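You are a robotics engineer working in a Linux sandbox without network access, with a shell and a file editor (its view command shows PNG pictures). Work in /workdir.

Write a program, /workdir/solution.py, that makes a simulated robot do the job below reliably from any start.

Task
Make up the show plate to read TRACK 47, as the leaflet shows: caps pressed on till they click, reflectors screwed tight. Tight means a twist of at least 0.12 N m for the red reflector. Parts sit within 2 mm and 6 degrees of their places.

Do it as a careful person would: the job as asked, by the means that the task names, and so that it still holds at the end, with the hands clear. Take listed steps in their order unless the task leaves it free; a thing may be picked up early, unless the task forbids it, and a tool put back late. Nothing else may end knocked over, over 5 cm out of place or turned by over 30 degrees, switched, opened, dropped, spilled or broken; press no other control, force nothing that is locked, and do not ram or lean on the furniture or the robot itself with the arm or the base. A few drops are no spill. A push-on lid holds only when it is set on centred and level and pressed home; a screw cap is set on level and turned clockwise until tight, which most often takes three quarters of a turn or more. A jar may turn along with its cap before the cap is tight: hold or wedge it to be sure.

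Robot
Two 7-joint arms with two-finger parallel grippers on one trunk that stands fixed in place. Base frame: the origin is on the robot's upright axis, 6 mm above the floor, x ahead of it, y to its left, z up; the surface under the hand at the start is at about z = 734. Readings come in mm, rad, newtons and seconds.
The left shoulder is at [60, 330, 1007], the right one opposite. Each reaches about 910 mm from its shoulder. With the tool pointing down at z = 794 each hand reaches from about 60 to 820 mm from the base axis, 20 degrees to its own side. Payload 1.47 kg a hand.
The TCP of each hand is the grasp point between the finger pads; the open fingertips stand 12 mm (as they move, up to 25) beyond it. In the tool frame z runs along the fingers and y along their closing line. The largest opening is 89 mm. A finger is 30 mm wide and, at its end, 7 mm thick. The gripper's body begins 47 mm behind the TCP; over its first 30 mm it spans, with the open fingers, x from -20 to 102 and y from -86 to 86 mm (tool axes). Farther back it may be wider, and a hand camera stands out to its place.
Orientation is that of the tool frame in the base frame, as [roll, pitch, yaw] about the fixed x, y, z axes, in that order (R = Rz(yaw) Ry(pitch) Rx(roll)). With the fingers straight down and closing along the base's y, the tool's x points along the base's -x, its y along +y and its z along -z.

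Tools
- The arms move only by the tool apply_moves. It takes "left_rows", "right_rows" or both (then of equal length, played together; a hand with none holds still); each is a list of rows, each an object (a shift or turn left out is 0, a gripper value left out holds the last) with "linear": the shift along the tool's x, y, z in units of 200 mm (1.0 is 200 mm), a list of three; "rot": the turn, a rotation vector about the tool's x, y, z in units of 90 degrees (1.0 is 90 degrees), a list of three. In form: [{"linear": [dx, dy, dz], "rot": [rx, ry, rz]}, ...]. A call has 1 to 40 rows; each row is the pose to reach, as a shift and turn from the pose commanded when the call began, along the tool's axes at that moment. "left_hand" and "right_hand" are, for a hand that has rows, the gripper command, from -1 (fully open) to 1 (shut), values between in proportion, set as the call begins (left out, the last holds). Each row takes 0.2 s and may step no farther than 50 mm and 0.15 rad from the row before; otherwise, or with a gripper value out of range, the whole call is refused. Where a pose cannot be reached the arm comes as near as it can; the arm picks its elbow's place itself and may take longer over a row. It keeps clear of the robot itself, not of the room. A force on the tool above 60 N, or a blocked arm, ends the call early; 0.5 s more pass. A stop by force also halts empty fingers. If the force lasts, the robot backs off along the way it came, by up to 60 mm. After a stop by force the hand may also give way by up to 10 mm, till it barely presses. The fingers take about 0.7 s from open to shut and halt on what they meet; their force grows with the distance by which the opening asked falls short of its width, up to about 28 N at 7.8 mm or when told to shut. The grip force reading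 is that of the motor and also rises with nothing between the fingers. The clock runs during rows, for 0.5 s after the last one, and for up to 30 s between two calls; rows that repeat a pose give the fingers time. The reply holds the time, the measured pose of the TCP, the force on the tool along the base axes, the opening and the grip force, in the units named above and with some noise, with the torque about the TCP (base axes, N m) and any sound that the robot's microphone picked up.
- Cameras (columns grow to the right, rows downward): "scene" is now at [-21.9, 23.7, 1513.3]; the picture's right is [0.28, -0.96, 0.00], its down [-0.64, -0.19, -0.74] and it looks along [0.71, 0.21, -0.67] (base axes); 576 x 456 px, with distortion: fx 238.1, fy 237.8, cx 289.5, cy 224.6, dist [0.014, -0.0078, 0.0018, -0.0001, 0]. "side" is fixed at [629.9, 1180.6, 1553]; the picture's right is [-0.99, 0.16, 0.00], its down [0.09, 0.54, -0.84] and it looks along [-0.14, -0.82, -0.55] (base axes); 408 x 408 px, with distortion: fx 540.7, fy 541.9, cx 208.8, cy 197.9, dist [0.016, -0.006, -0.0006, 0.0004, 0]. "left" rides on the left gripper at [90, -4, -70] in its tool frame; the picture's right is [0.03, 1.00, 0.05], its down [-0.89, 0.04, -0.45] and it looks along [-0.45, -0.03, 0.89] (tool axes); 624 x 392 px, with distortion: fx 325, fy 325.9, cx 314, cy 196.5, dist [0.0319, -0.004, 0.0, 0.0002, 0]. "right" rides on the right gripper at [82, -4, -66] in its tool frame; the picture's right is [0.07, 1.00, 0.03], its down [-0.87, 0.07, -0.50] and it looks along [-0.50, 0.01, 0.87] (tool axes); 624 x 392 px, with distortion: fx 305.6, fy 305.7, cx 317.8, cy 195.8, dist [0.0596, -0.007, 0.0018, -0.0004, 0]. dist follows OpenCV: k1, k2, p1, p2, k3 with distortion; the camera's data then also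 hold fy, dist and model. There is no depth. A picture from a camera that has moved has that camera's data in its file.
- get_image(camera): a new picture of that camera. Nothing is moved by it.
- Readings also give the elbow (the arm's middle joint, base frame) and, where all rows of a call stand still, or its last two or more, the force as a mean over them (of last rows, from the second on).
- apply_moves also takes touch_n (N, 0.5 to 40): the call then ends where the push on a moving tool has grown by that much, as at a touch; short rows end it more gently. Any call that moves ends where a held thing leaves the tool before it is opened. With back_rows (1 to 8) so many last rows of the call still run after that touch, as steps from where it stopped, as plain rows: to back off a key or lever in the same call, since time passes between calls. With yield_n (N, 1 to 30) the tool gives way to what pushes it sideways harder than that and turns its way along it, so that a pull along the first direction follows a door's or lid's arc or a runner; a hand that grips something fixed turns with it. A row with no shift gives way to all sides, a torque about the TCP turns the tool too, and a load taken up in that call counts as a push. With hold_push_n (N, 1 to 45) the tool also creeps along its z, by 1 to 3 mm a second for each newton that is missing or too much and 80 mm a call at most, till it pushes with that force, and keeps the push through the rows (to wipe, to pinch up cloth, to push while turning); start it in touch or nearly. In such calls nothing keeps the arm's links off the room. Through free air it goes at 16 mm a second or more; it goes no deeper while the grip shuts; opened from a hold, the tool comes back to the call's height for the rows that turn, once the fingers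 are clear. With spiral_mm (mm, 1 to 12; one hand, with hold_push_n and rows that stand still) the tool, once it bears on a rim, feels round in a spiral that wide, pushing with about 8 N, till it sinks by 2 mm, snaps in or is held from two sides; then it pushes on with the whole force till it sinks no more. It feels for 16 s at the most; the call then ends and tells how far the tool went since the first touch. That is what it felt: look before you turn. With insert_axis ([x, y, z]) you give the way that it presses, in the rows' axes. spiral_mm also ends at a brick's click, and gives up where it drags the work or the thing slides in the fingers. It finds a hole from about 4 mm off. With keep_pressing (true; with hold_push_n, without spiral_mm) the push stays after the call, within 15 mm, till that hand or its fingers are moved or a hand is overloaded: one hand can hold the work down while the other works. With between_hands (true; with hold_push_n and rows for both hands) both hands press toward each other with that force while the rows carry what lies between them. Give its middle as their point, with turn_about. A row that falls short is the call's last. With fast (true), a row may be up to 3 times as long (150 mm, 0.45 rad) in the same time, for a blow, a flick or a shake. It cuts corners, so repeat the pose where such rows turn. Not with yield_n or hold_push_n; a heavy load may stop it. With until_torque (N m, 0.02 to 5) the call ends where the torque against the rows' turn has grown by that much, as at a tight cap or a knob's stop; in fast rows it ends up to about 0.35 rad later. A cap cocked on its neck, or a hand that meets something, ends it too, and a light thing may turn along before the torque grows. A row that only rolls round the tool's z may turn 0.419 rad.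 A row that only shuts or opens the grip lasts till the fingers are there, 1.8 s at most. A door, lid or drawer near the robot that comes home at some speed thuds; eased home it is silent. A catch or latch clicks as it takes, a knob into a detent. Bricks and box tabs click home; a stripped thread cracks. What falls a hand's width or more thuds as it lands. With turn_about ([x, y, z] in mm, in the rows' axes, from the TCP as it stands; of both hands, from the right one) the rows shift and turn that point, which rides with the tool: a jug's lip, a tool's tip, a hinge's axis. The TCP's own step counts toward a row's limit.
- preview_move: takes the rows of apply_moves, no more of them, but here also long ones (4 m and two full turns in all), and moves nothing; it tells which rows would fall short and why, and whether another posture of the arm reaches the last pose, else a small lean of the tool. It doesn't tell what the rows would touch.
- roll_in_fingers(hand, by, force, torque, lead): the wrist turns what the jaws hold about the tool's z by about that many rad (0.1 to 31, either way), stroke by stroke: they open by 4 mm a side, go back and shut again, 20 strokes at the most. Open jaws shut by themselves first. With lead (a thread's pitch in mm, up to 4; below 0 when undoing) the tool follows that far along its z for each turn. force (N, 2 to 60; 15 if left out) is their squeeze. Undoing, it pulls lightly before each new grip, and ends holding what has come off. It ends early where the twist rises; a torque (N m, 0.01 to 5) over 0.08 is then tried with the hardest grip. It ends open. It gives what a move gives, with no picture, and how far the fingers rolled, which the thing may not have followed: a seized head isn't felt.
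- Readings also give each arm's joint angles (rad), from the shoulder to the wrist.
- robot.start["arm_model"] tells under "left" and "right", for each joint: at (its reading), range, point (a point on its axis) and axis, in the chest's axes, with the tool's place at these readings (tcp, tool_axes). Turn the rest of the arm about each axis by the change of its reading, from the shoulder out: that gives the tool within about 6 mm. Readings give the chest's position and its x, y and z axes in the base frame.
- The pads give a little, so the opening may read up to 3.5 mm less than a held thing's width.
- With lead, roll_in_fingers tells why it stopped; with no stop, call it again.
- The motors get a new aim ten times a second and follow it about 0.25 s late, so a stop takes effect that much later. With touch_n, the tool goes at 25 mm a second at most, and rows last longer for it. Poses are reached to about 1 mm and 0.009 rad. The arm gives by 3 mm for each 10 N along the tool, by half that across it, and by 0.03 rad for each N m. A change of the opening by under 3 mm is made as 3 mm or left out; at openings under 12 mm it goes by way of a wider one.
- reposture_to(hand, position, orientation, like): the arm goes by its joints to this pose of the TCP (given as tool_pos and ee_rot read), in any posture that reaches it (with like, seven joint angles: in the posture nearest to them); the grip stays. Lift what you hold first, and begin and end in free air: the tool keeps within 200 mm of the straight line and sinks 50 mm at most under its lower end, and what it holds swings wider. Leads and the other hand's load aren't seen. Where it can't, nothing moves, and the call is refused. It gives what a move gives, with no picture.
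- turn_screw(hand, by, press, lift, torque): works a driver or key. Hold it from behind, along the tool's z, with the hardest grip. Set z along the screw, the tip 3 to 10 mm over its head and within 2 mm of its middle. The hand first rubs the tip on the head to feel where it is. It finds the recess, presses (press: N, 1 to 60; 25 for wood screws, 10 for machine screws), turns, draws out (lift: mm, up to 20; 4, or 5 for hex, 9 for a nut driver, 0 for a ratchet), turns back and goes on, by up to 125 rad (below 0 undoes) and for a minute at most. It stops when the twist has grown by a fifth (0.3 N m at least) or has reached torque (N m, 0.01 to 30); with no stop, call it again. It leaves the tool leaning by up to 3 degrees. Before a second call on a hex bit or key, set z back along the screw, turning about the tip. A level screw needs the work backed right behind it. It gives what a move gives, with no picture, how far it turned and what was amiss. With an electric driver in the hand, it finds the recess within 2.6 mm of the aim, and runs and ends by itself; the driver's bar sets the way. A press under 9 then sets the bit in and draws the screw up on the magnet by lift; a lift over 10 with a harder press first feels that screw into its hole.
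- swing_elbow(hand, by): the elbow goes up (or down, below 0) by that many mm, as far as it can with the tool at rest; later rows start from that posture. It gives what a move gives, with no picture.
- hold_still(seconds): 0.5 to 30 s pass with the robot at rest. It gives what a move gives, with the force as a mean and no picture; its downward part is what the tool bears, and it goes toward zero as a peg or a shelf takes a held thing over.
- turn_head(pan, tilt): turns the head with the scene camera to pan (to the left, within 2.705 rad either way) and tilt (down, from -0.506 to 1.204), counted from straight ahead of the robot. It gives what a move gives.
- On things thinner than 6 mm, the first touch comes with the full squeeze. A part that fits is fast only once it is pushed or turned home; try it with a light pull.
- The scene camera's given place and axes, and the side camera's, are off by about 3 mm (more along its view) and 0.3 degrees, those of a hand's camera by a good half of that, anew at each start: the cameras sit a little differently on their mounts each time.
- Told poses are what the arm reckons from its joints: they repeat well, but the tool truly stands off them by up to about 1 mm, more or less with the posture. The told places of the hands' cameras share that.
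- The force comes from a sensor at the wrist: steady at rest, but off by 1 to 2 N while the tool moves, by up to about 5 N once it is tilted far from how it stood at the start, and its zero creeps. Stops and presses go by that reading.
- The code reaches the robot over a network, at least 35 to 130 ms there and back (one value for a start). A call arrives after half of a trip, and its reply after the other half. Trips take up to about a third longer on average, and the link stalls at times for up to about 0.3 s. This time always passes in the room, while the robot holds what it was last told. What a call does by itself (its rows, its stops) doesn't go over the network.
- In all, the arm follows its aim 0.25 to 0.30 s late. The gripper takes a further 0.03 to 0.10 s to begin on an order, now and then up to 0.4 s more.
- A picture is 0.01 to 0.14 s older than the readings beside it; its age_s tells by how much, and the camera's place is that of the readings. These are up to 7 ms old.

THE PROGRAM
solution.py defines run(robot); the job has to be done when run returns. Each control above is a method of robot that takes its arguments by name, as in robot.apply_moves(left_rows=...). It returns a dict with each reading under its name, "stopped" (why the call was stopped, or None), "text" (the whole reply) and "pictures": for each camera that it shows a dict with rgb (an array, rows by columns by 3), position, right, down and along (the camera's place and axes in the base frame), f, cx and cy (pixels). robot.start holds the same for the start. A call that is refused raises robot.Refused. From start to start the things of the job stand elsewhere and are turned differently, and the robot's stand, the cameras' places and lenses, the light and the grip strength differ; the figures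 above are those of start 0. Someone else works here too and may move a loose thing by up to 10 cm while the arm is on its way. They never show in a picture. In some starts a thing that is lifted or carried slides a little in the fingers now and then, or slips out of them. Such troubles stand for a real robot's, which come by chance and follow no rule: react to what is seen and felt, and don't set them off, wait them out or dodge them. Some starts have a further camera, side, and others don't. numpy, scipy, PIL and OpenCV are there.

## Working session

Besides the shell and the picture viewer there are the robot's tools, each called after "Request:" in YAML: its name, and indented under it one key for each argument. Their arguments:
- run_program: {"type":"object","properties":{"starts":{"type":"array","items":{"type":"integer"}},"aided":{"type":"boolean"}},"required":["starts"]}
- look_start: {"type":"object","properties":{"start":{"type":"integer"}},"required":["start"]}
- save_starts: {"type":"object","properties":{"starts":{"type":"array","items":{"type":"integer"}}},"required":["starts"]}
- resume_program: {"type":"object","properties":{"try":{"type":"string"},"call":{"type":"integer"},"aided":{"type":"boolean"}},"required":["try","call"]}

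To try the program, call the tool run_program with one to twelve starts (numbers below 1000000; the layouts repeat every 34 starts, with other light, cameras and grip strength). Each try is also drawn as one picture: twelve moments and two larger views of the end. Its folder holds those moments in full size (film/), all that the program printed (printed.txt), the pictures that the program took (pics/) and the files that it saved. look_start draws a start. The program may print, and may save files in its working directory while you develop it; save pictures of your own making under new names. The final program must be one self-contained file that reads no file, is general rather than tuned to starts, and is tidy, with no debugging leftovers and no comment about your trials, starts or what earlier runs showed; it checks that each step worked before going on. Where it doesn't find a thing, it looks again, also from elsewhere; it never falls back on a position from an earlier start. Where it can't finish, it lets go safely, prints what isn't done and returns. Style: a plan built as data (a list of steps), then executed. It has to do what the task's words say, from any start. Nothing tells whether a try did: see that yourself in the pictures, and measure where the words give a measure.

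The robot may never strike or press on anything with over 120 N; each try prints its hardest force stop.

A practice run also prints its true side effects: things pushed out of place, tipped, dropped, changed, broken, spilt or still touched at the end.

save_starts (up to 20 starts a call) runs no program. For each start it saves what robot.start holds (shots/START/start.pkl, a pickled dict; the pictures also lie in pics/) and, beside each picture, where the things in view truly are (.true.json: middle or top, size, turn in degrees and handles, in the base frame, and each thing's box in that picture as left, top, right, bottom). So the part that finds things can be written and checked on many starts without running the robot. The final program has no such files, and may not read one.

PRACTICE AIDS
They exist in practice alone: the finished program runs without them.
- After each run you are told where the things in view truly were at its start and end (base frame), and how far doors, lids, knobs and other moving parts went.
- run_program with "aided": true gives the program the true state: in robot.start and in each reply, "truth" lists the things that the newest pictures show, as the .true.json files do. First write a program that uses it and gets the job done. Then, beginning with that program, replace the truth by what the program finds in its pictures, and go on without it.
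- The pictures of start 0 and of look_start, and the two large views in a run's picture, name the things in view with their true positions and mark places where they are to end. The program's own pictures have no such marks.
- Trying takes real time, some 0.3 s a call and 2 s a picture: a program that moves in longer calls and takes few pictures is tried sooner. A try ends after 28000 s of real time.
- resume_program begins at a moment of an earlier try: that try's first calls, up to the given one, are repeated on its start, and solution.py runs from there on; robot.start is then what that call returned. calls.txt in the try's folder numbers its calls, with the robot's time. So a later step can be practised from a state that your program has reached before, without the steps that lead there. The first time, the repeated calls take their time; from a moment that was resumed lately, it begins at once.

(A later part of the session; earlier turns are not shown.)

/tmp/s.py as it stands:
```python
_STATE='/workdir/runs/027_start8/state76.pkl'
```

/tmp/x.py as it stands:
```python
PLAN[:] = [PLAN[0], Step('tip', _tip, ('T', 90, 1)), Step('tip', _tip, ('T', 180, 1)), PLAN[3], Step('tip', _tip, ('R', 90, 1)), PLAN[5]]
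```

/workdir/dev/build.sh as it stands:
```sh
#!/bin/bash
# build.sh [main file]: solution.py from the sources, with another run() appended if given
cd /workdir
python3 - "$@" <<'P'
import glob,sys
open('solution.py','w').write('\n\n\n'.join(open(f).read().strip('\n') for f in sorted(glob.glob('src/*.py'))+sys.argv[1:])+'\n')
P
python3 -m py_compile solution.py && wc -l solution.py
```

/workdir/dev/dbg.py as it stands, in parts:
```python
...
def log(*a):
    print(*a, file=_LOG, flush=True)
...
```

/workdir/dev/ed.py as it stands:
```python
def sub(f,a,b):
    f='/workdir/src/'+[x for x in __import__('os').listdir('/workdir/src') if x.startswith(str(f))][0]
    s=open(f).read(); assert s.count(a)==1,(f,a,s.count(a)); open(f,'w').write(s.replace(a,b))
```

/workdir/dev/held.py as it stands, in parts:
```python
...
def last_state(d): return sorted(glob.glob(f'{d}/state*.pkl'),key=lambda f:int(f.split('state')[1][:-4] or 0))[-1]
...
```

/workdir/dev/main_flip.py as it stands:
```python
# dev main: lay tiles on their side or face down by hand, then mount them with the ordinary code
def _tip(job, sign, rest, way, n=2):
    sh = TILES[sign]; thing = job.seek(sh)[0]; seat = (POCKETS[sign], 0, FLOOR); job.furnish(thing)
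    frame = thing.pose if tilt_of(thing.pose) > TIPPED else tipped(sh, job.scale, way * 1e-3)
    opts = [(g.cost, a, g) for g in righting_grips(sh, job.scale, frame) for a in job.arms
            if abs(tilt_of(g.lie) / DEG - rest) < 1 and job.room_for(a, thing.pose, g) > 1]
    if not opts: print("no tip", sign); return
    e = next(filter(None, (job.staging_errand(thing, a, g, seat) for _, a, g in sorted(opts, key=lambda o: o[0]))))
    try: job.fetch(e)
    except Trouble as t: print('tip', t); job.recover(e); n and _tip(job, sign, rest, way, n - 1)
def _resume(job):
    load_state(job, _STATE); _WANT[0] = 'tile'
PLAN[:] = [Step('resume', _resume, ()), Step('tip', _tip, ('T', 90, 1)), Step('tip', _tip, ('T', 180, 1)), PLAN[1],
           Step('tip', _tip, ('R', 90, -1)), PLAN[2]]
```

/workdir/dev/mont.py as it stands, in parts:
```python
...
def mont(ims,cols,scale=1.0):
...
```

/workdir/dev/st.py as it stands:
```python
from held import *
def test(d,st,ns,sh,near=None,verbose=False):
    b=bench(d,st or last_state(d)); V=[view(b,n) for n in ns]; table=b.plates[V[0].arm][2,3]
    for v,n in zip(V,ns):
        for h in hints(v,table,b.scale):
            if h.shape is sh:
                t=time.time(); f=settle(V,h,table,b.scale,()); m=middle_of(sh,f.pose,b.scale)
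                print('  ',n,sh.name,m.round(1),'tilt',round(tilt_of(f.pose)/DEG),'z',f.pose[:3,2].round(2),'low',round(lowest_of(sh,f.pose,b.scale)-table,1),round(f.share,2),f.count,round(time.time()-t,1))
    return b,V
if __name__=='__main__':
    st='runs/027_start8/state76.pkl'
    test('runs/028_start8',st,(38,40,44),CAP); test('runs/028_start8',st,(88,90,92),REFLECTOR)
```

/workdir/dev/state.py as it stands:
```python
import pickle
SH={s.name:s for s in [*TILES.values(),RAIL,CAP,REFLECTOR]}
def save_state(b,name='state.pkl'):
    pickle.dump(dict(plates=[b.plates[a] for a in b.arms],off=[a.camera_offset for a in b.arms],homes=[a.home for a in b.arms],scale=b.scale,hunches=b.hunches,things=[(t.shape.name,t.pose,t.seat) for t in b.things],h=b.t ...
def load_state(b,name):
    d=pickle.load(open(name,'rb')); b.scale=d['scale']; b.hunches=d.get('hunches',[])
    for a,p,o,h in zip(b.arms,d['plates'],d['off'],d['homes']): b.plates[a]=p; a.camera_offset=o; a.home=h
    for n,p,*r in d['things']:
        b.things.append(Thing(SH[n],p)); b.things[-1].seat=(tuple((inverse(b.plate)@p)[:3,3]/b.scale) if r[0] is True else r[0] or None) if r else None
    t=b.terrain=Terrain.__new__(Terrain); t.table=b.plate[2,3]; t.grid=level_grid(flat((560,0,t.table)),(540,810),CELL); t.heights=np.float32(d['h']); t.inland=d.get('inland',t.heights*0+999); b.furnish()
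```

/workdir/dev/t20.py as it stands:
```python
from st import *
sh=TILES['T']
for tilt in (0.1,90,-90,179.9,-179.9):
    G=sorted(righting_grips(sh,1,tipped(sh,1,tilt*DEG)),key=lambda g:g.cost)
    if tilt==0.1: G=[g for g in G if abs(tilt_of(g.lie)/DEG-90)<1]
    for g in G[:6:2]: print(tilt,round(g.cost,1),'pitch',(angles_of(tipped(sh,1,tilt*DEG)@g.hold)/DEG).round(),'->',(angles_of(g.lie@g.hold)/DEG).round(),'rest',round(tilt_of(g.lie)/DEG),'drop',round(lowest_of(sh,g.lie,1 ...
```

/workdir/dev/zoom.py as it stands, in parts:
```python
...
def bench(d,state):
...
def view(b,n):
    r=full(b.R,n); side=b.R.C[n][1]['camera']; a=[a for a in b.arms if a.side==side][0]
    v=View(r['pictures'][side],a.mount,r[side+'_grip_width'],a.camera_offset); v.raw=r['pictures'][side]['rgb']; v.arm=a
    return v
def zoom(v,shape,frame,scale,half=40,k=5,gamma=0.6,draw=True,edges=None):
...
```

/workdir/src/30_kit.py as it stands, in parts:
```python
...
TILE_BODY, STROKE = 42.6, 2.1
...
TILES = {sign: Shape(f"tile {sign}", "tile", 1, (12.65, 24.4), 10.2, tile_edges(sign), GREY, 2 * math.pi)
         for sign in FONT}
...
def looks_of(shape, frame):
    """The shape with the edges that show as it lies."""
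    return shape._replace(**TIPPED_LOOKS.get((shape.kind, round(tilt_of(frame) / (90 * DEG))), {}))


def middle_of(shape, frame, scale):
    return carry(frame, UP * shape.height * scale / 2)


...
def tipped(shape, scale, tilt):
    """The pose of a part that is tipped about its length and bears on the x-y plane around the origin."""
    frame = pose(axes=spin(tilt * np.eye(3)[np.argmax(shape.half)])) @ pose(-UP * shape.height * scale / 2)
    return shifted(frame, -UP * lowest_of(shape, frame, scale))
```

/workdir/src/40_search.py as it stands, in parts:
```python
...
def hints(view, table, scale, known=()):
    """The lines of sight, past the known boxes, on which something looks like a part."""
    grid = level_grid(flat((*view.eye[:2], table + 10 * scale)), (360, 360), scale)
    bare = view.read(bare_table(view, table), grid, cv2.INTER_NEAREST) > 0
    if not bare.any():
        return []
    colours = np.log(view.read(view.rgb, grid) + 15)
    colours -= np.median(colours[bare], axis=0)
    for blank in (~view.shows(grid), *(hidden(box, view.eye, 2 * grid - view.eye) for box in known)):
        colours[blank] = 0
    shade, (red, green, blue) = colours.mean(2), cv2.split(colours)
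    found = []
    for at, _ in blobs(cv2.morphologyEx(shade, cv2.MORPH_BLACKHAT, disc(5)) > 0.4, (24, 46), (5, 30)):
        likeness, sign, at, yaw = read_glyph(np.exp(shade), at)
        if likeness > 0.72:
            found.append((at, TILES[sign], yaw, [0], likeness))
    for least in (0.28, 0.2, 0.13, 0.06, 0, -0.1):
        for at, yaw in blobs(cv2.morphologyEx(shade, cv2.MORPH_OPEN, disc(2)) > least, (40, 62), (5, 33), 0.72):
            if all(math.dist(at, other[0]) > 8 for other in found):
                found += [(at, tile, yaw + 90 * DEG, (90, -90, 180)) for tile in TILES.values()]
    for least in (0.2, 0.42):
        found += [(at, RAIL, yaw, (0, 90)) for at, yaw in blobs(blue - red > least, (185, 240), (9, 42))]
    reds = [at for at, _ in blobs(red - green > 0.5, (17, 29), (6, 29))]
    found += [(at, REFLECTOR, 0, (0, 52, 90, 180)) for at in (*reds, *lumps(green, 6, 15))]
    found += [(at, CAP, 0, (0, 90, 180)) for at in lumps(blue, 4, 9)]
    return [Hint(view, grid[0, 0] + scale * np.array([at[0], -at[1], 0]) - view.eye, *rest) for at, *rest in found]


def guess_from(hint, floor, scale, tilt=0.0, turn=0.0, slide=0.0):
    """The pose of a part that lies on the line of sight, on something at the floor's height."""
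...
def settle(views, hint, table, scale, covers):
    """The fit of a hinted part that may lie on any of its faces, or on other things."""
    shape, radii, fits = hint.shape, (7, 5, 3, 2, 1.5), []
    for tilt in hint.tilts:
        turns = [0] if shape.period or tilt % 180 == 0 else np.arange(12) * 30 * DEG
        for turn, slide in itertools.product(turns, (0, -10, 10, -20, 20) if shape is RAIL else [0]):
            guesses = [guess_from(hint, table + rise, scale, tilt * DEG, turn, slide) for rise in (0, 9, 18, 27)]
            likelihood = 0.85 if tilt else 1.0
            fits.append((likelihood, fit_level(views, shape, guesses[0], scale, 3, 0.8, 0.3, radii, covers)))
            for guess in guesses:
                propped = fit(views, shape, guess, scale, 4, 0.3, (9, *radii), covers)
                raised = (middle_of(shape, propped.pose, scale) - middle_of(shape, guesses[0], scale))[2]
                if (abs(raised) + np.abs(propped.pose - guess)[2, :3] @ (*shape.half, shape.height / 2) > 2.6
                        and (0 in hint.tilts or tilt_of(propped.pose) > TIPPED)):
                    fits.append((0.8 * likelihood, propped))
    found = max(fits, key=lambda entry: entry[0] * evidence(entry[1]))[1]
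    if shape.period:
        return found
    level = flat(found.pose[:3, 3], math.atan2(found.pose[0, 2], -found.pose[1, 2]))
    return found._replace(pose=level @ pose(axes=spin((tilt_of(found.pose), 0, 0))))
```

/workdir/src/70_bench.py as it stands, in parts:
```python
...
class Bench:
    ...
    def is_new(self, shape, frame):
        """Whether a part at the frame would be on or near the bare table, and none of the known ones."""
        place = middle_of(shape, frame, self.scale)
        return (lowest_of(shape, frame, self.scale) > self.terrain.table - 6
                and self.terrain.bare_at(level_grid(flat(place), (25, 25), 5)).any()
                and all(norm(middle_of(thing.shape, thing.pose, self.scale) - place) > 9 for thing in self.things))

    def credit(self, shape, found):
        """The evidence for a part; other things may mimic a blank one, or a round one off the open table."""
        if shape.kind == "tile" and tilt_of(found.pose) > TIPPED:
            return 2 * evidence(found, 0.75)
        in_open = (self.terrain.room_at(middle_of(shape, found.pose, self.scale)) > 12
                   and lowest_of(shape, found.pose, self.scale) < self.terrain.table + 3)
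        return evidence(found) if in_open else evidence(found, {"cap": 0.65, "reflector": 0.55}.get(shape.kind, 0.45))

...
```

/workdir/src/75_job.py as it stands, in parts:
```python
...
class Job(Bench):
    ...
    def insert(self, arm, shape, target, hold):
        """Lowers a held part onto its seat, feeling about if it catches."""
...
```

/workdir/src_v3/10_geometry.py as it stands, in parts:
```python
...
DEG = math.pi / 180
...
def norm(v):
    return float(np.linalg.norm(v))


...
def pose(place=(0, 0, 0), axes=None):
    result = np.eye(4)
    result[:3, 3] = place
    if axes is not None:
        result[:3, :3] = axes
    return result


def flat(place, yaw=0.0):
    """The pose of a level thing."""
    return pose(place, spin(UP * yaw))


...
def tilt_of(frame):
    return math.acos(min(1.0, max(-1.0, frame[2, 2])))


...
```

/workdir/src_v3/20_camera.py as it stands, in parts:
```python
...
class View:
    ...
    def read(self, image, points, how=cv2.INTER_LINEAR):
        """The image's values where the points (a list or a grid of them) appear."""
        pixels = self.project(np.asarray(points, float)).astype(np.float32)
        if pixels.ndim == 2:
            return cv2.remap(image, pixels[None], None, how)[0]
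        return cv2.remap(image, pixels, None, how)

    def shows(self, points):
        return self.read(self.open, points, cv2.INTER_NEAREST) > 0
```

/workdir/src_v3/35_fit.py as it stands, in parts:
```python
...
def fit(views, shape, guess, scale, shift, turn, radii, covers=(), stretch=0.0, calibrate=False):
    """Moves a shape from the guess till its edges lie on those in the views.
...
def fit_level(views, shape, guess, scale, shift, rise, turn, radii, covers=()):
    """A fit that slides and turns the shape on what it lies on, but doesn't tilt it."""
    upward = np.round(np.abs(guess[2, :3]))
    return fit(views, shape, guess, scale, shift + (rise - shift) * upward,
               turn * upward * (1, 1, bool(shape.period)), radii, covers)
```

View /workdir/dev/m1.png

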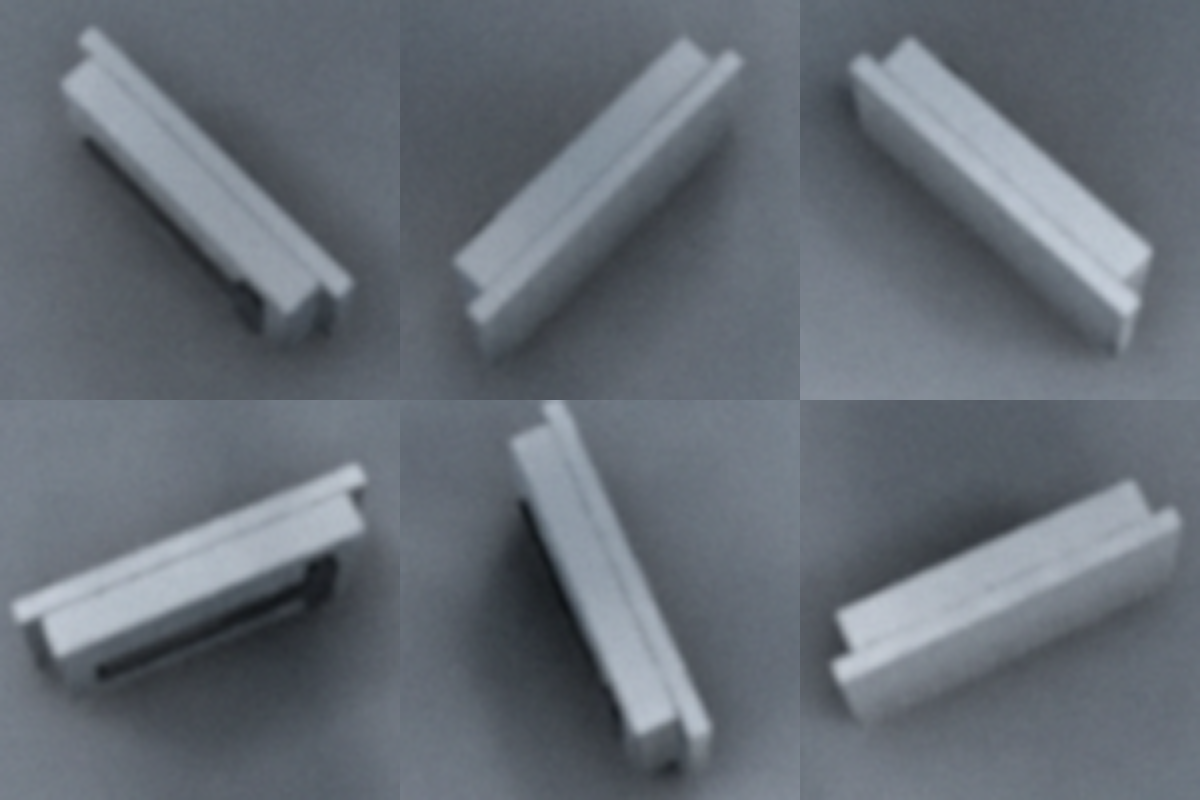

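```bash
cd /workdir; cat > dev/t19.py <<'E'
from st import *
D=sorted(sum((glob.glob(f'runs/{a}_*') for a in sys.argv[2:]),[]))[int(sys.argv[1])::2]; out=[]
for d in D:
    try: b=bench(d,last_state(d))
    except Exception: b=bench(d,'runs/027_start8/state76.pkl')
    L=open(d+'/log.txt').read().split('\n'); ns=None; sh=TILES['T']; b.things=[]
    for l in L:
        m=re.match(r'== (.*?) \(',l)
        if m: sh=SH[m[1]]
        if '>look_about' in l: ns=[]; place=np.array(re.findall(r'[-\d.]+',l),float)
        m=re.match(r'   #(\d+) pic',l)
        if m and ns is not None: ns.append(int(m[1]))
        if l.startswith(' = found') and ns:
            V=[view(b,n) for n in ns]; table=b.plates[V[0].arm][2,3]; seen=[]
            T=[t for n in ns for t in b.R.C[n][2]['truth'] if 'centre' in t and sh.kind in t['name']]
            for v,n in zip(V,ns):
                for h in hints(v,table,b.scale):
                    if h.shape is sh and norm((v.eye+h.sight-place)[:2])<200:
                        if not b.is_new(sh,guess_from(h,table,b.scale)): continue
                        f=settle(V,h,table,b.scale,()); mid=middle_of(sh,f.pose,b.scale)
                        if not b.is_new(sh,f.pose) or f.share<0.3: continue
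                        S=[fit([w],sh,f.pose,b.scale,1,0.01,(3,1.5)) for w in V]; s2=sum(s.share*s.count for s in S)/max(1,sum(s.count for s in S))
                        t=min(T,key=lambda t:norm(t['centre']-mid),default=None)
                        out.append(dict(d=d[5:],n=n,kind=sh.kind+('B' if 0 not in h.tilts else ''),mid=mid.round(),tilt=round(tilt_of(f.pose)/DEG),s1=f.share,s2=s2,count=f.count,
                          dist=norm(t['centre']-mid) if t else 999,ttilt=t and t['tilt'],c1=b.credit(sh,f),c2=b.credit(sh,f._replace(share=s2)),nv=sum(w.shows([f.pose[:3,3]])[0] for w in V)))
            ns=None
pickle.dump(out,open(f'/tmp/o{sys.argv[1]}.pkl','wb'))
E
time (OMP_NUM_THREADS=1 timeout 550 python dev/t19.py 0 034 036 038 044 2>&1 | tail -3 &  OMP_NUM_THREADS=1 timeout 550 python dev/t19.py 1 034 036 038 044 2>&1 | tail -3; wait)
cat > dev/t19b.py <<'E'
import pickle,numpy as np
O=pickle.load(open('/tmp/o0.pkl','rb'))+pickle.load(open('/tmp/o1.pkl','rb'))
for k in sorted({o['kind'] for o in O}):
    tr=[o for o in O if o['kind']==k and o['dist']<4 and abs(o['tilt']-o['ttilt'])<30 and o['nv']>1]; ph=[o for o in O if o['kind']==k and o['dist']>9 and o['nv']>1]
    for nm,L,q in (('true',tr,(0,10,50)),('phantom',ph,(50,90,100))):
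        if L: print(k,nm,len(L),*[f"{f} {np.percentile([o[f] for o in L],q).round(2)}" for f in ('s1','s2','c1','c2')])
E
python dev/t19b.py
```

```text
cap true 11 s1 [0.88 0.89 0.99] s2 [0.94 0.95 0.99] c1 [73.2 74.2 91.2] c2 [77.  77.  91.2]
cap phantom 41 s1 [0.51 0.65 0.73] s2 [0.52 0.64 0.74] c1 [-25.4   0.2  12.2] c2 [-21.8   -1.8   14.13]
rail true 23 s1 [0.81 0.81 0.9 ] s2 [0.86 0.87 0.99] c1 [136.75 140.86 241.  ] c2 [160.54 163.6  244.4 ]
rail phantom 1 s1 [0.38 0.38 0.38] s2 [0.44 0.44 0.44] c1 [-19.1 -19.1 -19.1] c2 [-3.1 -3.1 -3.1]
reflector true 22 s1 [0.78 0.94 0.98] s2 [0.91 0.97 0.98] c1 [ 62.    68.13 102.  ] c2 [ 67.   69.3 103. ]
reflector phantom 187 s1 [0.43 0.46 0.51] s2 [0.41 0.45 0.48] c1 [-20.4 -11.6  -5. ] c2 [-22.4  -16.28 -11.  ]
tile true 50 s1 [0.9  0.9  0.98] s2 [0.91 0.92 0.98] c1 [223.55 257.18 317.6 ] c2 [231.55 265.09 324.3 ]
tileB true 22 s1 [0.48 0.59 0.8 ] s2 [0.62 0.63 0.99] c1 [-166.5   -88.75   31.  ] c2 [-76.5  -62.5   93.75]
tileB phantom 19 s1 [0.54 0.64 0.72] s2 [0.53 0.65 0.77] c1 [-84.5 -48.8 -13. ] c2 [-106.    -44.1    11.45]
real	5m31.841s
user	10m36.150s
sys	0m1.684s
```

```bash
cd /workdir && cat > dev/t21.py <<'E'
from st import *
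ims=[]
b=bench('runs/044_start8','runs/027_start8/state76.pkl'); sh=TILES['T']
V=[view(b,n) for n in (98,100,102)]
for tl in (90,-90):
    P=flat((372.8,41,748.3),0)@tipped(sh,b.scale,tl*DEG)
    f=fit_level(V,sh,P,b.scale,3,0.8,0.3,(7,5,3,2,1.5)); print(f.share, f.pose.round(2))
    for v in V:
        g=fit([v],sh,f.pose,b.scale,1,0.01,(3,1.5)); print(g.share)
        ims.append(zoom(v,looks_of(sh,P),g.pose,b.scale,half=50,k=4,gamma=1))
cv2.imwrite('dev/m1.png',mont(ims[:3],3,1))
E
python dev/t21.py
```

```text
0.47194719471947194 [[  0.    -0.02   1.   368.26]
 [  0.     1.     0.02  41.03]
 [ -1.    -0.     0.   760.54]
 [  0.     0.     0.     1.  ]]
0.7425742574257426
0.6138613861386139
0.6336633663366337
0.39933993399339934 [[  0.    -0.01  -1.   380.18]
 [  0.     1.    -0.01  41.46]
 [  1.     0.     0.   759.79]
 [  0.     0.     0.     1.  ]]
0.31683168316831684
0.49504950495049505
0.4158415841584158
```

View /workdir/dev/m1.png

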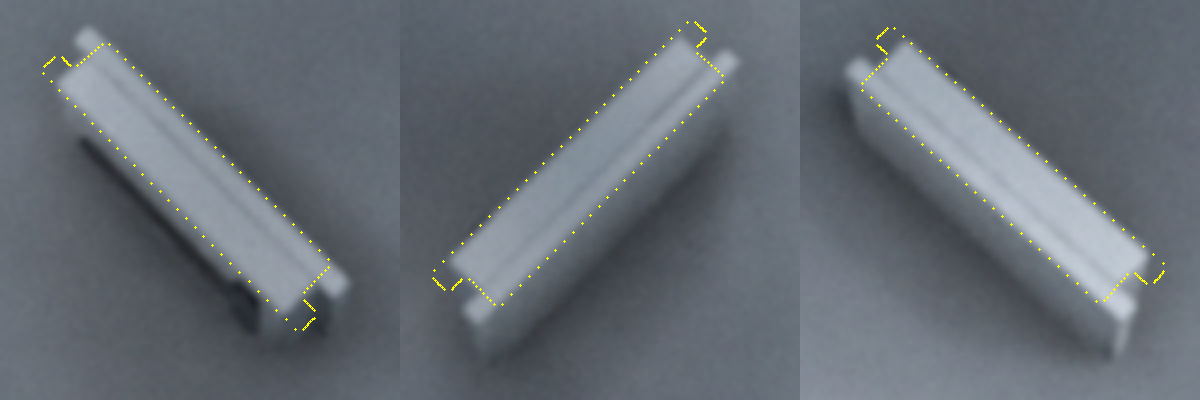

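```bash
cd /workdir && cat > /tmp/e.py <<'E'
import sys; sys.path.insert(0,'/workdir/dev')
from ed import sub
sub(40,'''found += [(at, tile, yaw + 90 * DEG, (90, -90, 180)) for tile in TILES.values()]''','''found += [(at, tile, yaw + turn * DEG, (90, 180)) for tile in TILES.values() for turn in (90, -90)]''')
sub(40,'''    if shape.period:
        return found
    level''','''    singly = [fit([view], shape, found.pose, scale, 1, 0.01, (3, 1.5), covers) for view in views]
    found = found._replace(share=sum(each.share * each.count for each in singly) / max(found.count, 1))
    if shape.period:
        return found
    level''')
E
python /tmp/e.py; sed -i '1i import warnings; warnings.filterwarnings("ignore", message="Gimbal")' dev/dbg.py; dev/build.sh dev/state.py dev/dbg.py /tmp/s.py dev/main_flip.py /tmp/x.py
```

```text
1877 solution.py
```

Request:
resume_program:
  try: "027_start8"
  call: 76
  aided: true

```text
start 8: the program ran to its end; ended at 725 s after 334 calls; force stops 0; side effects: none; picture: runs/045_start8/film.png
truly, at the start (base frame, mm): letter t tile middle [569.0, 216.0, 753.0], turned -123.0 degrees; letter r tile middle [481.0, 84.0, 753.0], turned 103.0 degrees; letter a tile middle [706.0, 294.0, 753.0], turned 84.0 degrees; letter c tile middle [668.0, 377.0, 753.0], turned 31.0 degrees; letter k tile middle [424.0, 327.0, 753.0], turned -83.0 degrees; figure four tile middle [544.0, 424.0, 753.0], turned -54.0 degrees; figure seven tile middle [812.0, 302.0, 753.0], turned 45.0 degrees; clamp rail middle [661.0, -78.0, 753.0], turned -95.0 degrees; clamp rail middle [716.0, -2.0, 753.0], turned -103.0 degrees; black push cap middle [480.0, -72.0, 754.0], turned 107.0 degrees; black push cap middle [447.0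, -20.0, 754.0], turned -146.0 degrees; black push cap middle [656.0, -306.0, 754.0], turned 27.0 degrees; black push cap middle [465.0, -251.0, 754.0], turned -133.0 degrees; red reflector middle [527.0, -189.0, 756.0], turned -95.0 degrees; red reflector middle [565.0, -336.0, 756.0], turned 48.0 degrees; figure one tile middle [523.0, 319.0, 753.0], turned -147.0 degrees
truly, at the end (base frame, mm): letter t tile middle [578.0, 96.0, 760.0], turned -91.0 degrees; letter r tile middle [577.0, 68.0, 760.0], turned -91.0 degrees; letter a tile middle [706.0, 294.0, 753.0], turned 84.0 degrees; letter c tile middle [668.0, 377.0, 753.0], turned 31.0 degrees; letter k tile middle [424.0, 327.0, 753.0], turned -83.0 degrees; figure four tile middle [544.0, 424.0, 753.0], turned -54.0 degrees; figure seven tile middle [812.0, 302.0, 753.0], turned 45.0 degrees; clamp rail middle [661.0, -78.0, 753.0], turned -95.0 degrees; clamp rail middle [716.0, -2.0, 753.0], turned -103.0 degrees; black push cap middle [480.0, -72.0, 754.0], turned 107.0 degrees; black push cap middle [447.0, -20.0, 754.0], turned -146.0 degrees; black push cap middle [656.0, -306.0, 754.0], turned 27.0 degrees; black push cap middle [465.0, -251.0, 754.0], turned -133.0 degrees; red reflector middle [527.0, -189.0, 756.0], turned -95.0 degrees; red reflector middle [565.0, -336.0, 756.0], turned 48.0 degrees; figure one tile middle [523.0, 319.0, 753.0], turned -147.0 degrees
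tip the tile T has moved
Once more, since the right fingers shut to 43 mm, not 47.
Once more, since the tile T doesn't go into its seat.
Done: the plate reads TRACK 47.
```

```bash
cd /workdir && W=150 dev/E 045_start8 | tail -n +13 | grep "settle\|TROUBLE\|==\|sight" | cut -c1-100| head -40; dev/T 045_start8 "letter t"; dev/T 045_start8 "letter r"
```

```text
 settle tile T [458.6 154.18 759.73] [-88.5 90. 0.] low -0.9 share 0.61/303
 sight9 tile 0.90 [-0.06 -0.31 0.33] [0.4 0. 0.] at [458.5 162.8 760.7]
 sight1 tile 0.00 [0. 0. 0.] [0. 0. 0.] at [458.5 162.8 760.5]
== tile T (-89.85, 0, 6.1) call 65
 settle tile T [457.74 154.33 757.69] [-180. 0. -90.5] low -0.6 share 1.00/288
 sight9 tile 1.00 [-0.48 -0.02 -0.08] [0. 0. -0.1] at [457.7 153.8 758.4]
 sight1 tile 0.95 [0.57 0.15 -0.21] [0. 0. 0.1] at [457.9 154.4 758.1]
 settle tile T [376.29 41.83 760.61] [-178.8 90. 0.] low -0.0 share 0.96/303
 sight9 tile 1.00 [-0.04 1. 0.47] [0. 0. 0.] at [375.8 40.8 760.4]
 sight1 tile 0.73 [0.18 -0.15 2.] [-0.3 0. 0.] at [373.8 41. 760.2]
!! TROUBLE the right fingers shut to 43 mm, not 47
 settle tile T [376.54 41.44 760.08] [-178.9 90. 0.] low -0.2 share 0.85/303
 sight9 tile 0.90 [-0.05 -0.28 -0.03] [0.1 0. 0.] at [376.7 42. 760.7]
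 sight1 tile 0.00 [0. 0. 0.] [0. 0. 0.] at [376.7 42. 760.6]
 settle tile T [399.16 70.21 747.82] [0. 0. 89.1] low -0.6 share 0.95/501
 sight9 tile 0.98 [0.8 0.31 0.01] [0. 0. -0.1] at [398.9 71. 748.4]
 sight1 tile 0.79 [-0.48 0.31 0.14] [0. 0. -0.2] at [398.5 70.5 748.1]
!! TROUBLE the tile T doesn't go into its seat
 settle tile T [572.88 152.91 760.56] [-179.4 16.5 -90.6] low -1.0 share 0.54/204
 sight9 tile 0.92 [0.07 0.12 0.03] [0. 0. -0.2] at [487.7 154.2 748.5]
 sight1 tile 0.68 [-0.02 0.29 0.1] [0. 0. -0.2] at [487.7 154.5 748.]
 sight9 tile 0.88 [-0.98 -0.18 0.08] [0. 0. 0.1] at [481.4 83.7 748.5]
 sight1 tile 0.45 [-0.92 0.71 -0.13] [0. 0. 0.3] at [480.9 82.6 748.4]
== tile R (-61.55, 0, 6.1) call 271
 settle tile R [456.23 75.14 760.08] [91.9 90. 0.] low -0.6 share 0.97/303
 sight9 tile 0.96 [-0.05 -0.17 0.03] [-0. 0. 0.] at [456.1 75.1 760.7]
 sight1 tile 0.00 [0. 0. 0.] [0. 0. 0.] at [456.1 75.1 760.5]
 settle tile R [457.95 155.75 747.29] [0. 0. 89.] low -1.1 share 0.96/699
 sight9 tile 0.95 [0.16 -0.01 0.06] [0. 0. -0.2] at [458. 155.9 748.5]
 sight1 tile 0.54 [0.22 0.58 0.14] [0. 0. -0.1] at [457.4 156.1 748.]
#1 (569, 216, 753) 0; #9 (504, 201, 753) 0; #43 (459, 158, 760) 90; #72 (458, 154, 753) 180; #97 (371, 42, 760) 90; #154 (399, 70, 753) 0; #171 (578, 94, 794) 2; #173 (578, 97, 775) 2; #178 (578, 96, 764) 2; #183 (578, 97, 764) 2; #188 (577, 97, 764) 2; #198 (579, 98, 764) 2; #208 (579, 96, 764) 2; #213 (577, 98, 764) 2; #226 (488, 154, 753) 0; #243 (578, 95, 795) 0; #245 (578, 95, 776) 0; #252 (578, 96, 760) 0; 
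#1 (481, 84, 753) 0; #274 (456, 70, 760) 90; #306 (458, 156, 753) 0; #323 (578, 68, 795) 0; #325 (577, 69, 776) 0; #332 (577, 68, 760) 0; 
```

```bash
cd /workdir; awk '/#16[2-9] /,/#186 /' runs/045_start8/log.txt | cut -c1-150 | head -52
```

```text
   #162 446.1 apply l 9 {'touch_n': 2.5} [399.0, 62.3, 774.0] F[-0.3, -0.1, 0.2] Tz0.0 w55.6 q3=272.0 
   #163 448.1 apply l 14 {'touch_n': 2.5} [398.8, 62.5, 769.6] F[-0.4, 0.2, 0.5] Tz0.0 w55.6 q3=270.0 row 7: touch
   #164 449.1 apply l 2  [399.1, 62.3, 769.5] F[-1.5, 1.3, 4.8] Tz-0.01 w55.6 q3=270.0 
  gap[touch_table] tile -0.38
   #165 pic
     true letter t tile [399.0, 70.0, 753.0] yaw 89.0 tilt 0 in tool [ 7.7 -0.2 16.5]
  sight1 tile 0.79 [-0.48  0.31  0.14] [ 0.   0.  -0.2] at [398.5  70.5 748.1]
   #166 450.2 apply l 2  [397.7, 61.5, 776.3] F[-0.1, -0.2, -0.3] Tz0.0 w55.6 q3=272.0 
   #167 451.8 apply l 3 {'left_hand': 0.16} [397.7, 61.4, 776.3] F[-0.3, -0.2, -0.3] Tz0.0 w41.7 q3=272.0 
   #168 453.6 apply l 6  [398.6, 61.8, 818.6] F[-0.2, -0.1, -0.7] Tz0.0 w41.7 q3=284.0 
   #169 455.2 repos l 0  [398.4, 61.8, 818.1] F[-0.4, -0.3, -0.5] Tz0.0 w41.7 q3=267.0 
   #170 462.1 apply l 31  [578.0, 103.1, 818.0] F[-0.2, -0.1, -0.3] Tz0.0 w41.7 q3=263.1 
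   #171 pic
     true letter t tile [578.0, 94.0, 794.0] yaw -91.0 tilt 2 in tool [ 9.1 -0.1 24. ]
  fit[held_pose] tile T share 0.51/144 d [1.46 0.56 0.16] [ 0.   0.  -0.1] at [578.4  92.8 790.2] s0.9666 
  fit[plate_in] plate share 0.61/158 d [0.16 0.26 0.35] [0. 0. 0.] at [576.8   7.9 748.8] s0.9666 
   #172 463.8 apply l 5 {'touch_n': 3} [577.5, 105.1, 799.7] F[0.1, 0.4, -0.1] Tz0.0 w41.7 q3=260.9 
   #173 pic
     true letter t tile [578.0, 97.0, 775.0] yaw -91.0 tilt 2 in tool [ 8.1 -0.6 24.7]
  fit[held_pose] tile T share 0.68/143 d [ 0.49 -0.11  0.6 ] [-0.  0. -0.] at [577.9  94.2 772.6] s0.9666 
  fit[plate_in] plate share 0.65/163 d [0.41 0.17 0.55] [-0.  0.  0.] at [576.7   7.7 749. ] s0.9666 
   #174 465.1 apply l 3 {'touch_n': 3} [577.2, 105.3, 793.2] F[-0.5, -0.1, 0.0] Tz0.01 w41.7 q3=260.0 
   #175 467.9 apply l 16 {'touch_n': 2.5} [578.0, 105.2, 786.3] F[0.0, -0.4, 0.1] Tz0.0 w41.7 q3=258.9 row 11: touch
   #176 468.9 apply l 2  [578.2, 105.1, 786.2] F[-0.9, 0.4, 3.1] Tz0.0 w41.7 q3=258.9 
  gap[insert] tile 3.84
   #177 469.9 apply l 2  [577.4, 105.0, 788.4] F[-0.2, -0.3, -0.3] Tz0.0 w41.7 q3=260.0 
   #178 pic
     true letter t tile [578.0, 96.0, 764.0] yaw -91.0 tilt 2 in tool [ 9.  -0.7 24.4]
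  fit[held_pose] tile T share 0.72/143 d [ 0.58 -0.12  0.66] [0.  0.  0.1] at [577.5  93.5 762.1] s0.9666 
   #179 470.8 apply l 1  [577.4, 105.1, 788.4] F[-0.4, 0.0, -0.5] Tz0.0 w41.7 q3=260.0 
   #180 472.5 apply l 11 {'touch_n': 2.5} [577.7, 105.4, 786.3] F[0.3, 0.0, 0.2] Tz0.0 w41.7 q3=259.9 row 5: touch
   #181 473.5 apply l 2  [577.9, 105.3, 786.2] F[-0.7, 0.1, 3.4] Tz0.0 w41.7 q3=260.1 
  gap[insert] tile 3.84
   #182 474.5 apply l 2  [577.4, 105.8, 788.4] F[0.0, -0.1, -0.6] Tz0.01 w41.7 q3=260.2 
   #183 pic
     true letter t tile [578.0, 97.0, 764.0] yaw -91.0 tilt 2 in tool [ 8.8 -0.7 24.4]
  fit[held_pose] tile T share 0.75/143 d [ 0.63 -0.12  0.71] [-0.  0.  0.] at [577.7  94.5 762. ] s0.9666 
   #184 475.4 apply l 1  [576.3, 105.8, 788.1] F[-0.1, -0.1, -0.6] Tz0.0 w41.7 q3=259.8 
   #185 477.2 apply l 11 {'touch_n': 2.5} [577.0, 105.6, 786.2] F[0.0, -0.1, 0.3] Tz-0.01 w41.7 q3=260.3 row 6: touch
   #186 478.3 apply l 2  [577.2, 105.5, 786.1] F[-1.0, -0.7, 3.1] Tz0.01 w41.7 q3=260.3 
```

```bash
cd /workdir && cat > /tmp/e.py <<'E'
import sys; sys.path.insert(0,'/workdir/dev')
from ed import sub
sub(60,'''    width, depth, pads, rests = 2 * shape.half[1] * scale, 2.5, range(-12, 13, 3), (0, 10, 20, 30, 90, 100, 180)
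''','''    width, depth, pads, rests = 2 * shape.half[1] * scale, 2.5, range(-12, 13, 3), (0, 10, 20, 30, 90, 100, 180)
    level = scale * (TILE_FLANGE if shape.kind == "tile" else shape.height) / 2
''')
sub(60,'''hold = pose((spot, 0, shape.height * scale / 2) - axes @ touch, axes)''','''hold = pose((spot, 0, level) - axes @ touch, axes)''')
sub(30,'''TILE_BODY, STROKE = 42.6, 2.1''','''TILE_BODY, TILE_FLANGE, STROKE = 42.6, 3.3, 2.1
TILE_PROFILE = [(TILE_BODY / 2, 9.2), (TILE_BODY / 2, TILE_FLANGE), (24.4, TILE_FLANGE), (24.4, 0)]''')
sub(30,'''TILE_PROFILE = [(21.3, 9.2), (21.3, 3.3), (24.4, 3.3), (24.4, 0)]
''','')
E
python /tmp/e.py; python dev/t20.py | sed -n '4,12p'; dev/build.sh dev/state.py dev/dbg.py; rm -rf src_v4; cp -r src src_v4; df -h /workdir | tail -1
```

```text
-90 4.6 pitch [ 0. 16.  0.] -> [  0. -64.   0.] rest 10 drop 0.0 flange ends in tool [[-6.0, 40.0], [-13.0, 16.0]]
-90 5.1 pitch [ 0. 16.  0.] -> [  0. -64.   0.] rest 10 drop 0.7 flange ends in tool [[-9.0, 32.0], [-16.0, 8.0]]
-90 5.4 pitch [ 0. 24.  0.] -> [  0. -56.   0.] rest 10 drop 0.0 flange ends in tool [[-4.0, 39.0], [-14.0, 16.0]]
179.9 26.1 pitch [  0. -32.   0.] -> [ 0. 58.  0.] rest 90 drop 0.0 flange ends in tool [[-10.0, 17.0], [11.0, 31.0]]
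179.9 26.7 pitch [  0. -16.   0.] -> [ 0. 64.  0.] rest 100 drop 0.0 flange ends in tool [[-9.0, 16.0], [15.0, 23.0]]
179.9 26.8 pitch [  0. -16.   0.] -> [ 0. 64.  0.] rest 100 drop 0.0 flange ends in tool [[-4.0, 19.0], [20.0, 26.0]]
-179.9 26.1 pitch [ 0. 32.  0.] -> [  0. -58.   0.] rest 90 drop 0.0 flange ends in tool [[-11.0, 31.0], [10.0, 17.0]]
-179.9 26.7 pitch [ 0. 16.  0.] -> [  0. -64.   0.] rest 100 drop 0.0 flange ends in tool [[-15.0, 23.0], [9.0, 16.0]]
-179.9 26.8 pitch [ 0. 16.  0.] -> [  0. -64.   0.] rest 100 drop 0.0 flange ends in tool [[-20.0, 26.0], [4.0, 19.0]]
1856 solution.py
/dev/vda        252G  5.4G   76G   7% /
```

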